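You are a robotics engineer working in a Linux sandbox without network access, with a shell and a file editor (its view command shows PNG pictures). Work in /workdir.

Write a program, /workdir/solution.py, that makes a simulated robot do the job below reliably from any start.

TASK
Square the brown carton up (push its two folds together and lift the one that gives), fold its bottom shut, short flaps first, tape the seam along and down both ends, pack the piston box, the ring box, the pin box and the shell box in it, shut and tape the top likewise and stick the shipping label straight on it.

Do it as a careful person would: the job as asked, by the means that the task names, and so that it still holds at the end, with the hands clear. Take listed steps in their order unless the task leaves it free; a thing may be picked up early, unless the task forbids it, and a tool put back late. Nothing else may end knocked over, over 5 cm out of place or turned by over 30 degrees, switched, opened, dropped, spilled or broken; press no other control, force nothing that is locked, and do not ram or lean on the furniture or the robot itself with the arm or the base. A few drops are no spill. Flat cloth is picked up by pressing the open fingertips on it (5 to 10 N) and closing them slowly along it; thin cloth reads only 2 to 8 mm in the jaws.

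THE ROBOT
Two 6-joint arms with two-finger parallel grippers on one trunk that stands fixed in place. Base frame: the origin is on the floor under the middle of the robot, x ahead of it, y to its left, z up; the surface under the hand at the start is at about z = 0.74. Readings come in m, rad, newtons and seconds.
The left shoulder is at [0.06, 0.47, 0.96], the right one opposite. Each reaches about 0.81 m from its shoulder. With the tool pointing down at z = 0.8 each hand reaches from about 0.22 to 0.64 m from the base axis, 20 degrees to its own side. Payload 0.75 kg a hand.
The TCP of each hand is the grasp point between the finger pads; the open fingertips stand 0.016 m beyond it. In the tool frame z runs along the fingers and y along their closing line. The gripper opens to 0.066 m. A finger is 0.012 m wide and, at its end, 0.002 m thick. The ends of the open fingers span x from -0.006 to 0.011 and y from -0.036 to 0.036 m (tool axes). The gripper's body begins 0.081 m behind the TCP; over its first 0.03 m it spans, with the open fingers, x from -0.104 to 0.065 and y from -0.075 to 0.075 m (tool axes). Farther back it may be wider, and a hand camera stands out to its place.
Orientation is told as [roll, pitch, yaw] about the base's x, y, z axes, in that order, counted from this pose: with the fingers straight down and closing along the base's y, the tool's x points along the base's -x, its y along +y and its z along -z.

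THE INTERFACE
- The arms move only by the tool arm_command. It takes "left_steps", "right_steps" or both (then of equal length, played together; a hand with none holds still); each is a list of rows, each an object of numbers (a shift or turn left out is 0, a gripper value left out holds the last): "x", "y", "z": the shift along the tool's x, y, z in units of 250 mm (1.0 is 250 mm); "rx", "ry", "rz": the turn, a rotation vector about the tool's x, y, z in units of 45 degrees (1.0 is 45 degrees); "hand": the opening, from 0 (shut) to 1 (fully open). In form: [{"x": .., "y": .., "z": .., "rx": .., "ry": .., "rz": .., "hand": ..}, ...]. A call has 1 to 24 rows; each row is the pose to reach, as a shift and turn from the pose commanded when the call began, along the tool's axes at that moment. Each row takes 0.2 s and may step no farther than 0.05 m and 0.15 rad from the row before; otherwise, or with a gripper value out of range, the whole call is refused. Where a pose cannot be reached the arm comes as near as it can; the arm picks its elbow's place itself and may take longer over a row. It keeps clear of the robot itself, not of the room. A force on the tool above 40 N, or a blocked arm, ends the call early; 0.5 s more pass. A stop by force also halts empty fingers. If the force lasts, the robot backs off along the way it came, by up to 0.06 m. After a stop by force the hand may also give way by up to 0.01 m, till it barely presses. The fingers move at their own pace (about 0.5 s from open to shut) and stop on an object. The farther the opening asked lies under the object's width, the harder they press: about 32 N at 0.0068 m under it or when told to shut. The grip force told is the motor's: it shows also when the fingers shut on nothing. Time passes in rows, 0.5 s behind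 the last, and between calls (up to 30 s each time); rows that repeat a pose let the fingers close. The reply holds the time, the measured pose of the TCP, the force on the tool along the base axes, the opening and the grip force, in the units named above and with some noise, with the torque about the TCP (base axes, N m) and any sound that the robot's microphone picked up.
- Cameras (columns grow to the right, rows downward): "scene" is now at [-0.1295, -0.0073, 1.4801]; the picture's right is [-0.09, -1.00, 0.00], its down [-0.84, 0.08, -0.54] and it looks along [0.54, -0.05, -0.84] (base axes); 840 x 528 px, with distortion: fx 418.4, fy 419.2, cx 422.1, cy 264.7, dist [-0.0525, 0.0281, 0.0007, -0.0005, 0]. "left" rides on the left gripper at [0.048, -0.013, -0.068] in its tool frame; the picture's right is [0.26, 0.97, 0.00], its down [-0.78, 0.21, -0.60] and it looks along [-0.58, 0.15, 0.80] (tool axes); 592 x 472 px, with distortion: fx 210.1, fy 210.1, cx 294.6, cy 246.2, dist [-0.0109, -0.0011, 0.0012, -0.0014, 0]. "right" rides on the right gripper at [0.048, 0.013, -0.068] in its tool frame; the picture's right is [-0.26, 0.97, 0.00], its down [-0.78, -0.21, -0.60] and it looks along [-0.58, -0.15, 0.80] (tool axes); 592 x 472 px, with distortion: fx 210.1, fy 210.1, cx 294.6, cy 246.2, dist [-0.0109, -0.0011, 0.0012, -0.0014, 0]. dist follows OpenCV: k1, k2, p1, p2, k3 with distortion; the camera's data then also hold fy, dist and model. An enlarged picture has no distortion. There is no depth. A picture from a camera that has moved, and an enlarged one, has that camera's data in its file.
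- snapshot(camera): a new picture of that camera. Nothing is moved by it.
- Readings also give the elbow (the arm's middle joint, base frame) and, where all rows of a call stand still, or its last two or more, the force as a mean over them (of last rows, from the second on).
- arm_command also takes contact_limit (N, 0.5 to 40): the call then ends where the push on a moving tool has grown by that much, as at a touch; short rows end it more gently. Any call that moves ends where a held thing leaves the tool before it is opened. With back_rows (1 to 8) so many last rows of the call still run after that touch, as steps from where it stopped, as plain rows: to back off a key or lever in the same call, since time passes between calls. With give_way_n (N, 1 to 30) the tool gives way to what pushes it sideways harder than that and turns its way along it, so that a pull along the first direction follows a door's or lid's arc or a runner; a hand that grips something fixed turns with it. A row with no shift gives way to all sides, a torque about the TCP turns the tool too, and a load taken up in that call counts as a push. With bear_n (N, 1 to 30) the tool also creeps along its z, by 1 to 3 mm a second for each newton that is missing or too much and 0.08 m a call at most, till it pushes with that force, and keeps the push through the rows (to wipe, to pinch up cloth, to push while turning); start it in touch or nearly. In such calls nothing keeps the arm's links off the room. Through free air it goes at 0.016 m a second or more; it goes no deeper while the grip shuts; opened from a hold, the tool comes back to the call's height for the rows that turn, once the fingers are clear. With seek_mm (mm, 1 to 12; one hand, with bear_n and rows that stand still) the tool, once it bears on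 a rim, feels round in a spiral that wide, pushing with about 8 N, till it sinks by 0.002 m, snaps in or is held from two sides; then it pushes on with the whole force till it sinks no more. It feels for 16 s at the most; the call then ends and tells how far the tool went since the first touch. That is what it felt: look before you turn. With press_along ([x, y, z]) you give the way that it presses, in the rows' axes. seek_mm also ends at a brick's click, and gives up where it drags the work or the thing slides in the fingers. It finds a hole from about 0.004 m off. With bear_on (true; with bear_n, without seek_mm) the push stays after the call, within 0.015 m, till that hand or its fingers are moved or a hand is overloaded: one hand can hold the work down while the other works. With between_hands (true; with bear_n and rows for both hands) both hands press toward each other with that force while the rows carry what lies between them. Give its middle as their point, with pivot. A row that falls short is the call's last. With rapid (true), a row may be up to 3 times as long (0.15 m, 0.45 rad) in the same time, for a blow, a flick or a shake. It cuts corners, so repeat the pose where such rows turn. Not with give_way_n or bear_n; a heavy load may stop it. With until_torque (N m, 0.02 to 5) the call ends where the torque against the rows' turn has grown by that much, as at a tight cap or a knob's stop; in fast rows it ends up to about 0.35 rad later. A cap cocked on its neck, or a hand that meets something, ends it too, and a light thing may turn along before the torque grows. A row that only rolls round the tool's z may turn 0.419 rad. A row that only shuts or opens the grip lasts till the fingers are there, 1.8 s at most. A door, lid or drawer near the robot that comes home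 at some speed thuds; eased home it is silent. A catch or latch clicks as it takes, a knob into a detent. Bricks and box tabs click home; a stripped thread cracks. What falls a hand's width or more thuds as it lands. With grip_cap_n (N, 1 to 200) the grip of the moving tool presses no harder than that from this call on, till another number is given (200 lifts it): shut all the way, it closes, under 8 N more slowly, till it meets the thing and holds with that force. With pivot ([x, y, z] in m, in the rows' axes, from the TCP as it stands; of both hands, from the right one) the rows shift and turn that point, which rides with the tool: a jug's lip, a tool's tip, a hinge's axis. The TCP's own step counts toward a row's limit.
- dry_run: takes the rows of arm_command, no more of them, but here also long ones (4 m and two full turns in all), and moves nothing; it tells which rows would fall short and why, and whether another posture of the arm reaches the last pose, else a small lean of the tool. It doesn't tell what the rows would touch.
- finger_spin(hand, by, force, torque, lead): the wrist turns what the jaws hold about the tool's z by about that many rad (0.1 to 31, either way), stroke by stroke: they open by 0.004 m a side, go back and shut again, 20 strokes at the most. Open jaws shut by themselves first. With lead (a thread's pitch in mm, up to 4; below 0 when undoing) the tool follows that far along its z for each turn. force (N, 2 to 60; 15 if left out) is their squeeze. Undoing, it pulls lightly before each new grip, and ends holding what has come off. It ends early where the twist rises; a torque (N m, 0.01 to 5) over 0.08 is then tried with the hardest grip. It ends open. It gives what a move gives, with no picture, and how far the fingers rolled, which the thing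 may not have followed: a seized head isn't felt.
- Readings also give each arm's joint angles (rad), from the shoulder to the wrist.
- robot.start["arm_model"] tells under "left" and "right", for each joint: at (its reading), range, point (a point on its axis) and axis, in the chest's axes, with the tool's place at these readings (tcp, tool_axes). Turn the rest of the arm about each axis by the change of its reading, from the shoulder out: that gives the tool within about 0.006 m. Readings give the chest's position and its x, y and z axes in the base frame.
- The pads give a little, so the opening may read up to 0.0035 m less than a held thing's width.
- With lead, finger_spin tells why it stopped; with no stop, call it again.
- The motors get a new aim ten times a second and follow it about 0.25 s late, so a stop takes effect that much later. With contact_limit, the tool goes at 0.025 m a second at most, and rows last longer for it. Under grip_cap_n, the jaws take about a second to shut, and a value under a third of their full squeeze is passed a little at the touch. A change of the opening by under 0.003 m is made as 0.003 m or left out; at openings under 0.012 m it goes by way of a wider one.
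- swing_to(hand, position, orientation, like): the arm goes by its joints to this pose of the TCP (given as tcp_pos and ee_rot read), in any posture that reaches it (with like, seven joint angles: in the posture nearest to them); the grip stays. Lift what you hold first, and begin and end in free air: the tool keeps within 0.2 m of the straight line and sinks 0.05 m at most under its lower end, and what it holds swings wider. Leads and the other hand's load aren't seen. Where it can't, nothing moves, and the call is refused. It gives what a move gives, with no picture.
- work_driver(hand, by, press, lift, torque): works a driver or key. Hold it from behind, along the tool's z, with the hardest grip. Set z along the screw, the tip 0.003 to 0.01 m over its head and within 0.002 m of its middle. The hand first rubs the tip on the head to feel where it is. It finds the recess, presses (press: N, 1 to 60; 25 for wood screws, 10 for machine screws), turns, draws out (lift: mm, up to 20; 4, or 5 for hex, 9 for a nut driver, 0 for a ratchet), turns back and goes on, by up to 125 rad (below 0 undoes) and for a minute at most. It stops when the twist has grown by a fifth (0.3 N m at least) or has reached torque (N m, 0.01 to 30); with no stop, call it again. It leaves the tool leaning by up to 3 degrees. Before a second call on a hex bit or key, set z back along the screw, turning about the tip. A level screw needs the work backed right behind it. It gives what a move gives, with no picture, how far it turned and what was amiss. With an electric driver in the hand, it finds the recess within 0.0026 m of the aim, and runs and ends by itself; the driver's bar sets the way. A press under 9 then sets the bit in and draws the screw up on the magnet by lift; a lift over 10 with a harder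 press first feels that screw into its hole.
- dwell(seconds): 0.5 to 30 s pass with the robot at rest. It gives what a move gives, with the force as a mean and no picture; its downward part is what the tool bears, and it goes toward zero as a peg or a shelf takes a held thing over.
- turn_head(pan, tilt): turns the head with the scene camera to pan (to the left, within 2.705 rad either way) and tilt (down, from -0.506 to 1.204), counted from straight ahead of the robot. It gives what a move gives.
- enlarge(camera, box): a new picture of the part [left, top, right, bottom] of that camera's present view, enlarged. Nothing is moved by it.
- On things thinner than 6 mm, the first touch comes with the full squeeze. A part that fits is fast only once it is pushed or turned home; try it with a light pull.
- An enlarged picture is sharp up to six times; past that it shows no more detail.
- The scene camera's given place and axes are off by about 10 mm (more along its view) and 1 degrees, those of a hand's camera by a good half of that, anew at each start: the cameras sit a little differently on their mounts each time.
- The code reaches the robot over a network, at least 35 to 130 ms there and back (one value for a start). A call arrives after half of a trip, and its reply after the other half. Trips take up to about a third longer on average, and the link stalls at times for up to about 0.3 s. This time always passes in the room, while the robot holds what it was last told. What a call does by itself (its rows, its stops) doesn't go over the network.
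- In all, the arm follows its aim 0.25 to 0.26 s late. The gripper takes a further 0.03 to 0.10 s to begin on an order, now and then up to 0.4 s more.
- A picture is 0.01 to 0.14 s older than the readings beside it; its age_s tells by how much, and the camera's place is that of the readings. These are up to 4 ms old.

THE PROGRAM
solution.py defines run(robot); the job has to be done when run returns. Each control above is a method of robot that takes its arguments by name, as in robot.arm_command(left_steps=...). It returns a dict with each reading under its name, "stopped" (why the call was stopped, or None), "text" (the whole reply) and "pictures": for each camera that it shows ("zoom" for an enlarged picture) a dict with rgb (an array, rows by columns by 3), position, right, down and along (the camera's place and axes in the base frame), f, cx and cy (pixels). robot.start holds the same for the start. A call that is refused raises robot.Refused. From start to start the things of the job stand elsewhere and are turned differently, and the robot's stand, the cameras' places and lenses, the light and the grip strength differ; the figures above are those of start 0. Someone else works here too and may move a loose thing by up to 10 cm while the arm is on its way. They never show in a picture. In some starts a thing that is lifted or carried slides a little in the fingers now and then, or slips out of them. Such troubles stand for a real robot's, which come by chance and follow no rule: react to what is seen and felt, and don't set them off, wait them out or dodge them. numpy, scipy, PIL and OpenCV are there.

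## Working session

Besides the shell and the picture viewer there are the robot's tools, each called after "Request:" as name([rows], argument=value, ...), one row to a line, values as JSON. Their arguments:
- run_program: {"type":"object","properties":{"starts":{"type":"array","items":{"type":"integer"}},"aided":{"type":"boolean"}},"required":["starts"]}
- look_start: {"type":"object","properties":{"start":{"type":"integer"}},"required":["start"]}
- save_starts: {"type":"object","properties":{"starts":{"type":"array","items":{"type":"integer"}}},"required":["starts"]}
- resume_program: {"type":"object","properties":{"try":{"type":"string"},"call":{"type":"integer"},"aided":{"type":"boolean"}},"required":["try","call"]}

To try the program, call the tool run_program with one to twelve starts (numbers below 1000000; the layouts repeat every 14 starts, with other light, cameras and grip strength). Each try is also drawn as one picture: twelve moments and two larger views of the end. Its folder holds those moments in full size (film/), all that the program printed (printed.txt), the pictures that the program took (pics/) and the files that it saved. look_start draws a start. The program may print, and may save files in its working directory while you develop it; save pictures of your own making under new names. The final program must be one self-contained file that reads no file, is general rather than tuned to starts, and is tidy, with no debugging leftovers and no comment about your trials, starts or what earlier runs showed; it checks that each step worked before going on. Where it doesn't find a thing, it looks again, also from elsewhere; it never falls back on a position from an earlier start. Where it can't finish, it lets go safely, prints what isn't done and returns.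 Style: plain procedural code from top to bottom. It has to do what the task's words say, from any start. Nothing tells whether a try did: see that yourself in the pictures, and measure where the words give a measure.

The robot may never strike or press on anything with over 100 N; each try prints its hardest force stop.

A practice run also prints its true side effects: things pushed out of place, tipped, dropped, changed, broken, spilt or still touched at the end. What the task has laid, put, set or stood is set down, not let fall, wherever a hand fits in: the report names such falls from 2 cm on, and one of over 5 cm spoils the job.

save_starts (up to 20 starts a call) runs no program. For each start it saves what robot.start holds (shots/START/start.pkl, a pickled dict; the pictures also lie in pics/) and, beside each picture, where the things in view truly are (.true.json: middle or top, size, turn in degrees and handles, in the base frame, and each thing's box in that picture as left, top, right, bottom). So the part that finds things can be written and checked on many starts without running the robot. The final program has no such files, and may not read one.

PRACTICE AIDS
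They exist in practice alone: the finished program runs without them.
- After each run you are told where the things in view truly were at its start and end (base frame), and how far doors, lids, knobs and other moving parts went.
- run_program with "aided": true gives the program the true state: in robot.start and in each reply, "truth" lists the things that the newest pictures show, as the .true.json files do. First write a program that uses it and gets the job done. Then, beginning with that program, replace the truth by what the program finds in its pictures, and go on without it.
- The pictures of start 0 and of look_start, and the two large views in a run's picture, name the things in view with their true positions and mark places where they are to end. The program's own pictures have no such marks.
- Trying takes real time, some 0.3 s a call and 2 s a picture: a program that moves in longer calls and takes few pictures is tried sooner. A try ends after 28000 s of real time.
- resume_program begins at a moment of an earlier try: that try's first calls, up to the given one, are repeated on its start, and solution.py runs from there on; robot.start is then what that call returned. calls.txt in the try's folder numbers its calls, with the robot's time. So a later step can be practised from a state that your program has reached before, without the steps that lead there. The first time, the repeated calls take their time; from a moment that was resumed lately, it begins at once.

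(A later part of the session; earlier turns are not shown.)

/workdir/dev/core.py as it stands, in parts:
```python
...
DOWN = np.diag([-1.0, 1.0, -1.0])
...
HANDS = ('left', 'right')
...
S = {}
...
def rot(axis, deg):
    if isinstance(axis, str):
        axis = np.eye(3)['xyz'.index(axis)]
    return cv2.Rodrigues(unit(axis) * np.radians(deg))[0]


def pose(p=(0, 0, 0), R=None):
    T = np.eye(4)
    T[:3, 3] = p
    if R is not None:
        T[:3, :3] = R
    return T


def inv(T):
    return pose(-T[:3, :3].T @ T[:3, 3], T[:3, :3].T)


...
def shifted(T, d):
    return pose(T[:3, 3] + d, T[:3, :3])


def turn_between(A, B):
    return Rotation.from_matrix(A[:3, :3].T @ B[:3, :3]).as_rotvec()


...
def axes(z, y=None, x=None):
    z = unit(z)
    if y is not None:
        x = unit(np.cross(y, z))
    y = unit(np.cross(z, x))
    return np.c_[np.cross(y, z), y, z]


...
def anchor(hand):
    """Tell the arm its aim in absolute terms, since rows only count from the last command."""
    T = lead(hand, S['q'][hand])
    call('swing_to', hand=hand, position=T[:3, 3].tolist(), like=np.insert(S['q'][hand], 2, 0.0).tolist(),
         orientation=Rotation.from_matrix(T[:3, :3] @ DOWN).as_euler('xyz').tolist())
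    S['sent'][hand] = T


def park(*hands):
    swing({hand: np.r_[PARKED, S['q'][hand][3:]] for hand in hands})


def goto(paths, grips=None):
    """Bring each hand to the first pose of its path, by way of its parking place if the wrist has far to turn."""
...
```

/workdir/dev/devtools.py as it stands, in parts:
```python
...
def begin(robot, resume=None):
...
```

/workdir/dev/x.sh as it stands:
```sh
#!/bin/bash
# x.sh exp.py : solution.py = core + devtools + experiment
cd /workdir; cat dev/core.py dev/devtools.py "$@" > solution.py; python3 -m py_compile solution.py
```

View /workdir/m1.png

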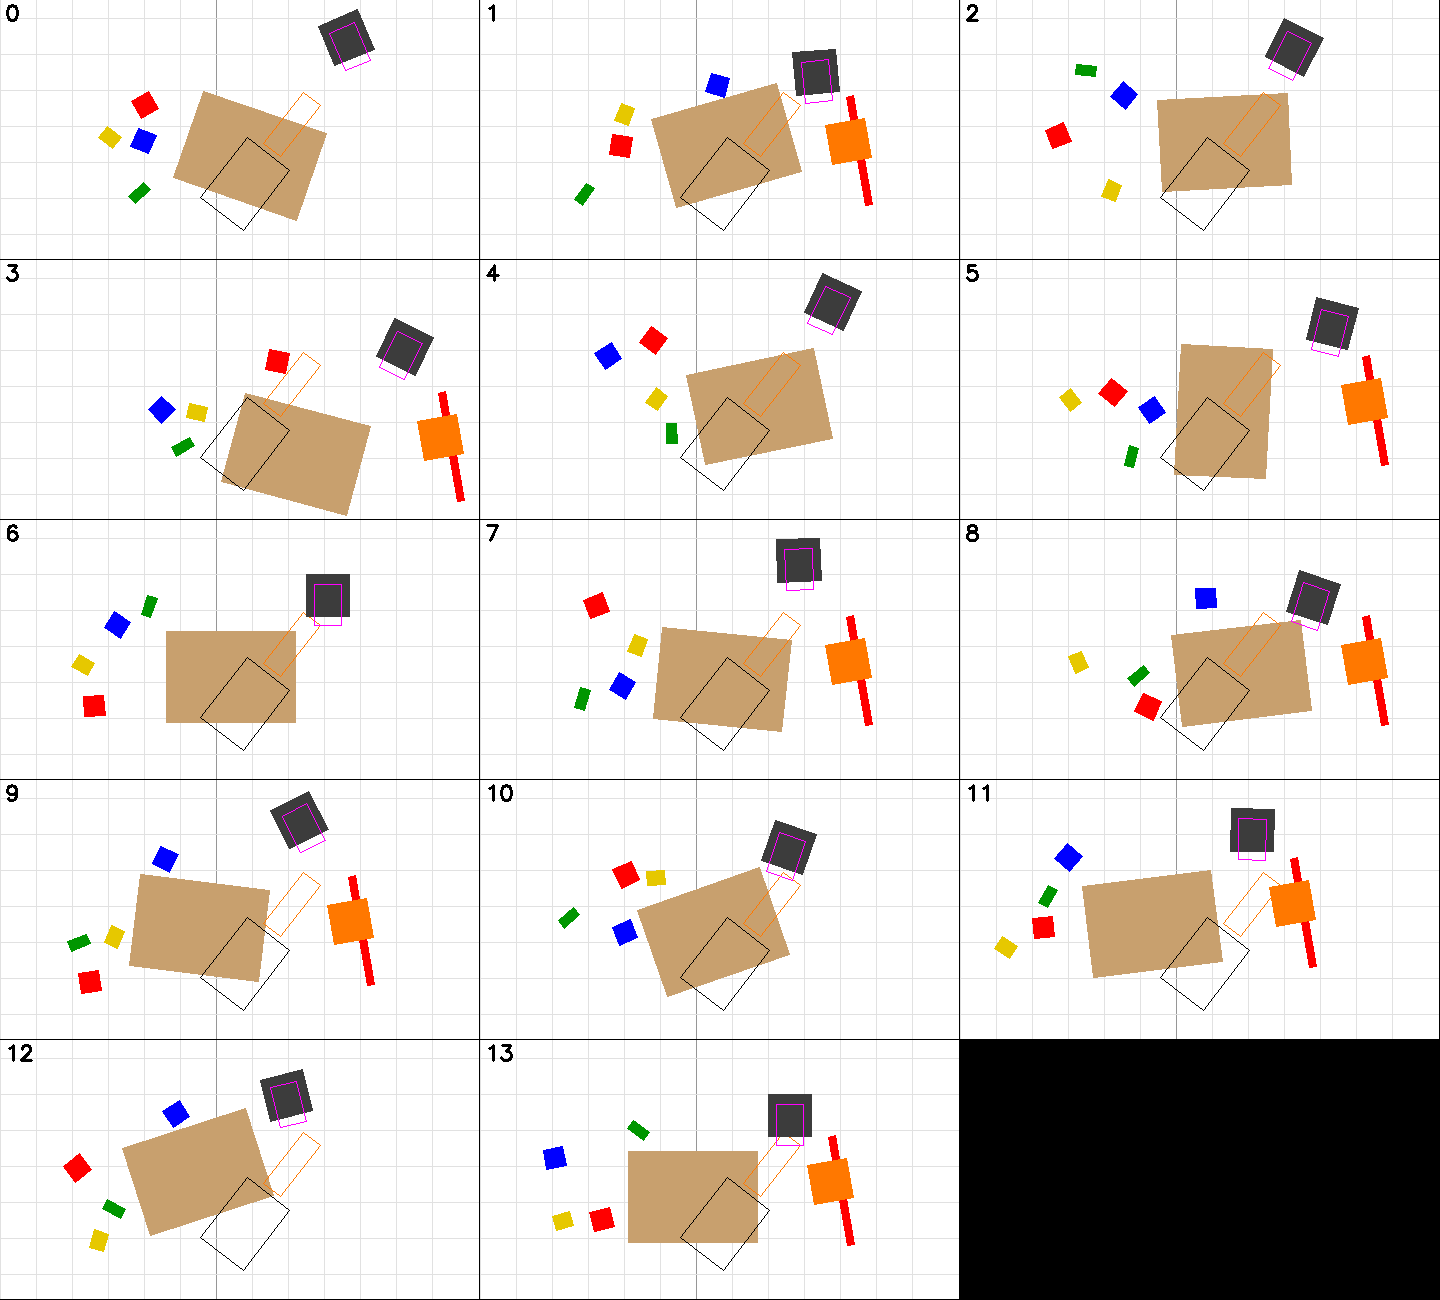

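```bash
cd /workdir; cat > dev/e1.py <<'E'
def run(robot):
    begin(robot)
    for h in HANDS: anchor(h)
    park(*HANDS)
    def probe(tag, T, d):
        A = shifted(T, -np.array(d) * 0.12)
        goto({'left': [A]})
        lo, hi = 0.0, 0.26
        for i in range(8):
            m = (lo + hi) / 2; D = inv(S['sent']['left']) @ shifted(A, np.array(d) * m)
            row = dict(zip('xyz', (D[:3, 3] / 0.25).tolist())); row.update(zip(('rx', 'ry', 'rz'), (turn_between(np.eye(4), D) / (np.pi / 4)).tolist()))
            t = robot.dry_run(left_steps=[row])['text']
            if 'short' in t and 'body' in t: hi = m; last = t
            else: lo = m; last = locals().get('last', t)
        print(tag, shifted(A, np.array(d) * lo)[:3, 3], last[:200].replace('\n', ' '))
    probe('vertical down', pose((0.12, 0.1, 0.87), DOWN), (0, 0, -1))
    probe('vertical back', pose((0.2, 0.1, 0.8), DOWN), (-1, 0, 0))
    probe('vertical back, d405 toward robot', pose((0.22, 0.1, 0.79), DOWN @ rot('z', 150)), (-1, 0, 0))
    for roll in (0, 90, 170):
        probe('level roll %d' % roll, pose((0.1, -0.05, 0.93), axes((0, -1, 0), x=(0, 0, -1)) @ rot('z', roll)), (0, 0, -1))
    probe('level roll -90', pose((0.1, -0.05, 0.93), axes((0, -1, 0), x=(0, 0, -1)) @ rot('z', -90)), (0, 0, -1))
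E
dev/x.sh dev/e1.py
```

```text
(no output)
```

Request:
run_program(starts=[6], aided=true)

```text
start 6: the program ran to its end; ended at 83 s after 77 calls; force stops 0; side effects: none; picture: runs/035_start6/film.png
truly, at the start (base frame, m): brown carton middle [0.415, 0.035, 0.742], turned -90.0 degrees; piston box middle [0.56, 0.275, 0.766], turned -33.0 degrees; brown carton inside top [0.37, 0.035, 0.818], turned -90.0 degrees; ring box middle [0.335, 0.339, 0.75], turned -177.0 degrees; pin box middle [0.611, 0.187, 0.752], turned -18.0 degrees; shell box middle [0.448, 0.37, 0.754], turned -120.0 degrees; shipping label middle [0.615, -0.31, 0.815], turned -90.0 degrees; brown carton back bottom flap middle [0.326, -0.115, 0.751], turned to 0.0 degrees (shut 90.0, open 0.0); brown carton back wall middle [0.415, -0.115, 0.751], turned to 178.0 degrees (shut 90.0, open 0.0); brown carton front bottom flap middle [0.326, 0.035, 0.742], turned to 0.0 degrees (shut 90.0, open 0.0); brown carton left bottom flap middle [0.33, 0.065, 0.748], turned to 0.0 degrees (shut 90.0, open 0.0); brown carton left wall middle [0.415, 0.065, 0.748], turned to 2.0 degrees (shut 90.0, open 0.0); brown carton back top flap middle [0.504, -0.115, 0.751], turned to 0.0 degrees (shut 90.0, open 0.0); brown carton front top flap middle [0.504, 0.035, 0.742], turned to 0.0 degrees (shut 90.0, open 0.0); brown carton left top flap middle [0.5, 0.065, 0.748], turned to 0.0 degrees (shut 90.0, open 0.0); label feeder middle [0.641, -0.31, 0.777], turned -90.0 degrees
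truly, at the end (base frame, m): brown carton middle [0.415, 0.035, 0.742], turned -90.0 degrees; piston box middle [0.56, 0.275, 0.766], turned -33.0 degrees; brown carton inside top [0.37, 0.035, 0.818], turned -90.0 degrees; ring box middle [0.335, 0.339, 0.75], turned -177.0 degrees; pin box middle [0.611, 0.187, 0.752], turned -18.0 degrees; shell box middle [0.448, 0.37, 0.754], turned -120.0 degrees; shipping label middle [0.615, -0.31, 0.815], turned -90.0 degrees; brown carton back bottom flap middle [0.326, -0.115, 0.751], turned to 0.0 degrees (shut 90.0, open 0.0); brown carton front bottom flap middle [0.326, 0.035, 0.742], turned to 0.0 degrees (shut 90.0, open 0.0); brown carton right bottom flap middle [0.33, -0.145, 0.744], turned to -0.0 degrees (shut 90.0, open 0.0); brown carton left bottom flap middle [0.33, 0.065, 0.748], turned to 0.0 degrees (shut 90.0, open 0.0); red tape gun middle [0.429, -0.436, 0.769], turned 10.0 degrees; brown carton back wall middle [0.415, -0.115, 0.751], turned to 178.0 degrees (shut 90.0, open 0.0); brown carton right wall middle [0.415, -0.145, 0.744], turned to 2.0 degrees (shut 90.0, open 0.0); brown carton left wall middle [0.415, 0.065, 0.748], turned to 2.0 degrees (shut 90.0, open 0.0)
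truly, parts that move: brown carton back bottom flap turns from 90 (shut) to 0 (open) degrees: 0 at the start, 0 to 0 on the way, 0 at the end; brown carton back wall turns from 90 (shut) to 0 (open) degrees: 178 at the start, 178 to 178 on the way, 178 at the end; brown carton front bottom flap turns from 90 (shut) to 0 (open) degrees: 0 at the start, 0 to 0 on the way, 0 at the end; brown carton left bottom flap turns from 90 (shut) to 0 (open) degrees: 0 at the start, 0 to 0 on the way, 0 at the end; brown carton left wall turns from 90 (shut) to 0 (open) degrees: 2 at the start, 2 to 2 on the way, 2 at the end; brown carton back top flap turns from 90 (shut) to 0 (open) degrees: 0 at the start, 0 to 0 on the way, 0 at the end; brown carton front top flap turns from 90 (shut) to 0 (open) degrees: 0 at the start, 0 to 0 on the way, 0 at the end; brown carton left top flap turns from 90 (shut) to 0 (open) degrees: 0 at the start, 0 to 0 on the way, 0 at the end
vertical down [0.12  0.1   0.852] left hand would fall short: row 1 (row 1: the arm would meet the robot's body; short by 0.003 m and 0.0 rad; no clear posture reaches the last pose from here)
vertical back [0.195 0.1   0.8  ] left hand would fall short: row 1 (row 1: the arm would meet the robot's body; short by 0.004 m and 0.0 rad; no clear posture reaches the last pose from here; it does with the tool turned by [0.0, 0.2
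vertical back, d405 toward robot [0.226 0.1   0.79 ] left hand would fall short: row 1 (row 1: the arm would meet the robot's body; short by 0.004 m and 0.0 rad; no clear posture reaches the last pose from here; it does with the tool turned by [0.227, 0
level roll 0 [ 0.1  -0.05  0.9 ] left hand would fall short: row 1 (row 1: the arm would meet the robot's body; short by 0.004 m and 0.0 rad; no clear posture reaches the last pose from here; it does with the tool turned by [0.192, 0
level roll 90 [ 0.1   -0.05   0.911] left hand would fall short: row 1 (row 1: the arm would meet the robot's body; short by 0.003 m and 0.0 rad; no clear posture reaches the last pose from here; it does with the tool turned by [0.262, 0
level roll 170 [ 0.1  -0.05  0.95] left hand would fall short: row 1 (row 1: the arm would meet the robot's body; short by 0.003 m and 0.0 rad; no clear posture reaches the last pose from here; it does with the tool turned by [0.157, 0
level roll -90 [ 0.1   -0.05   0.911] left hand would fall short: row 1 (row 1: the arm would meet the robot's body; short by 0.003 m and 0.0 rad; no clear posture reaches the last pose from here; it does with the tool turned by [0.192, 0
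```

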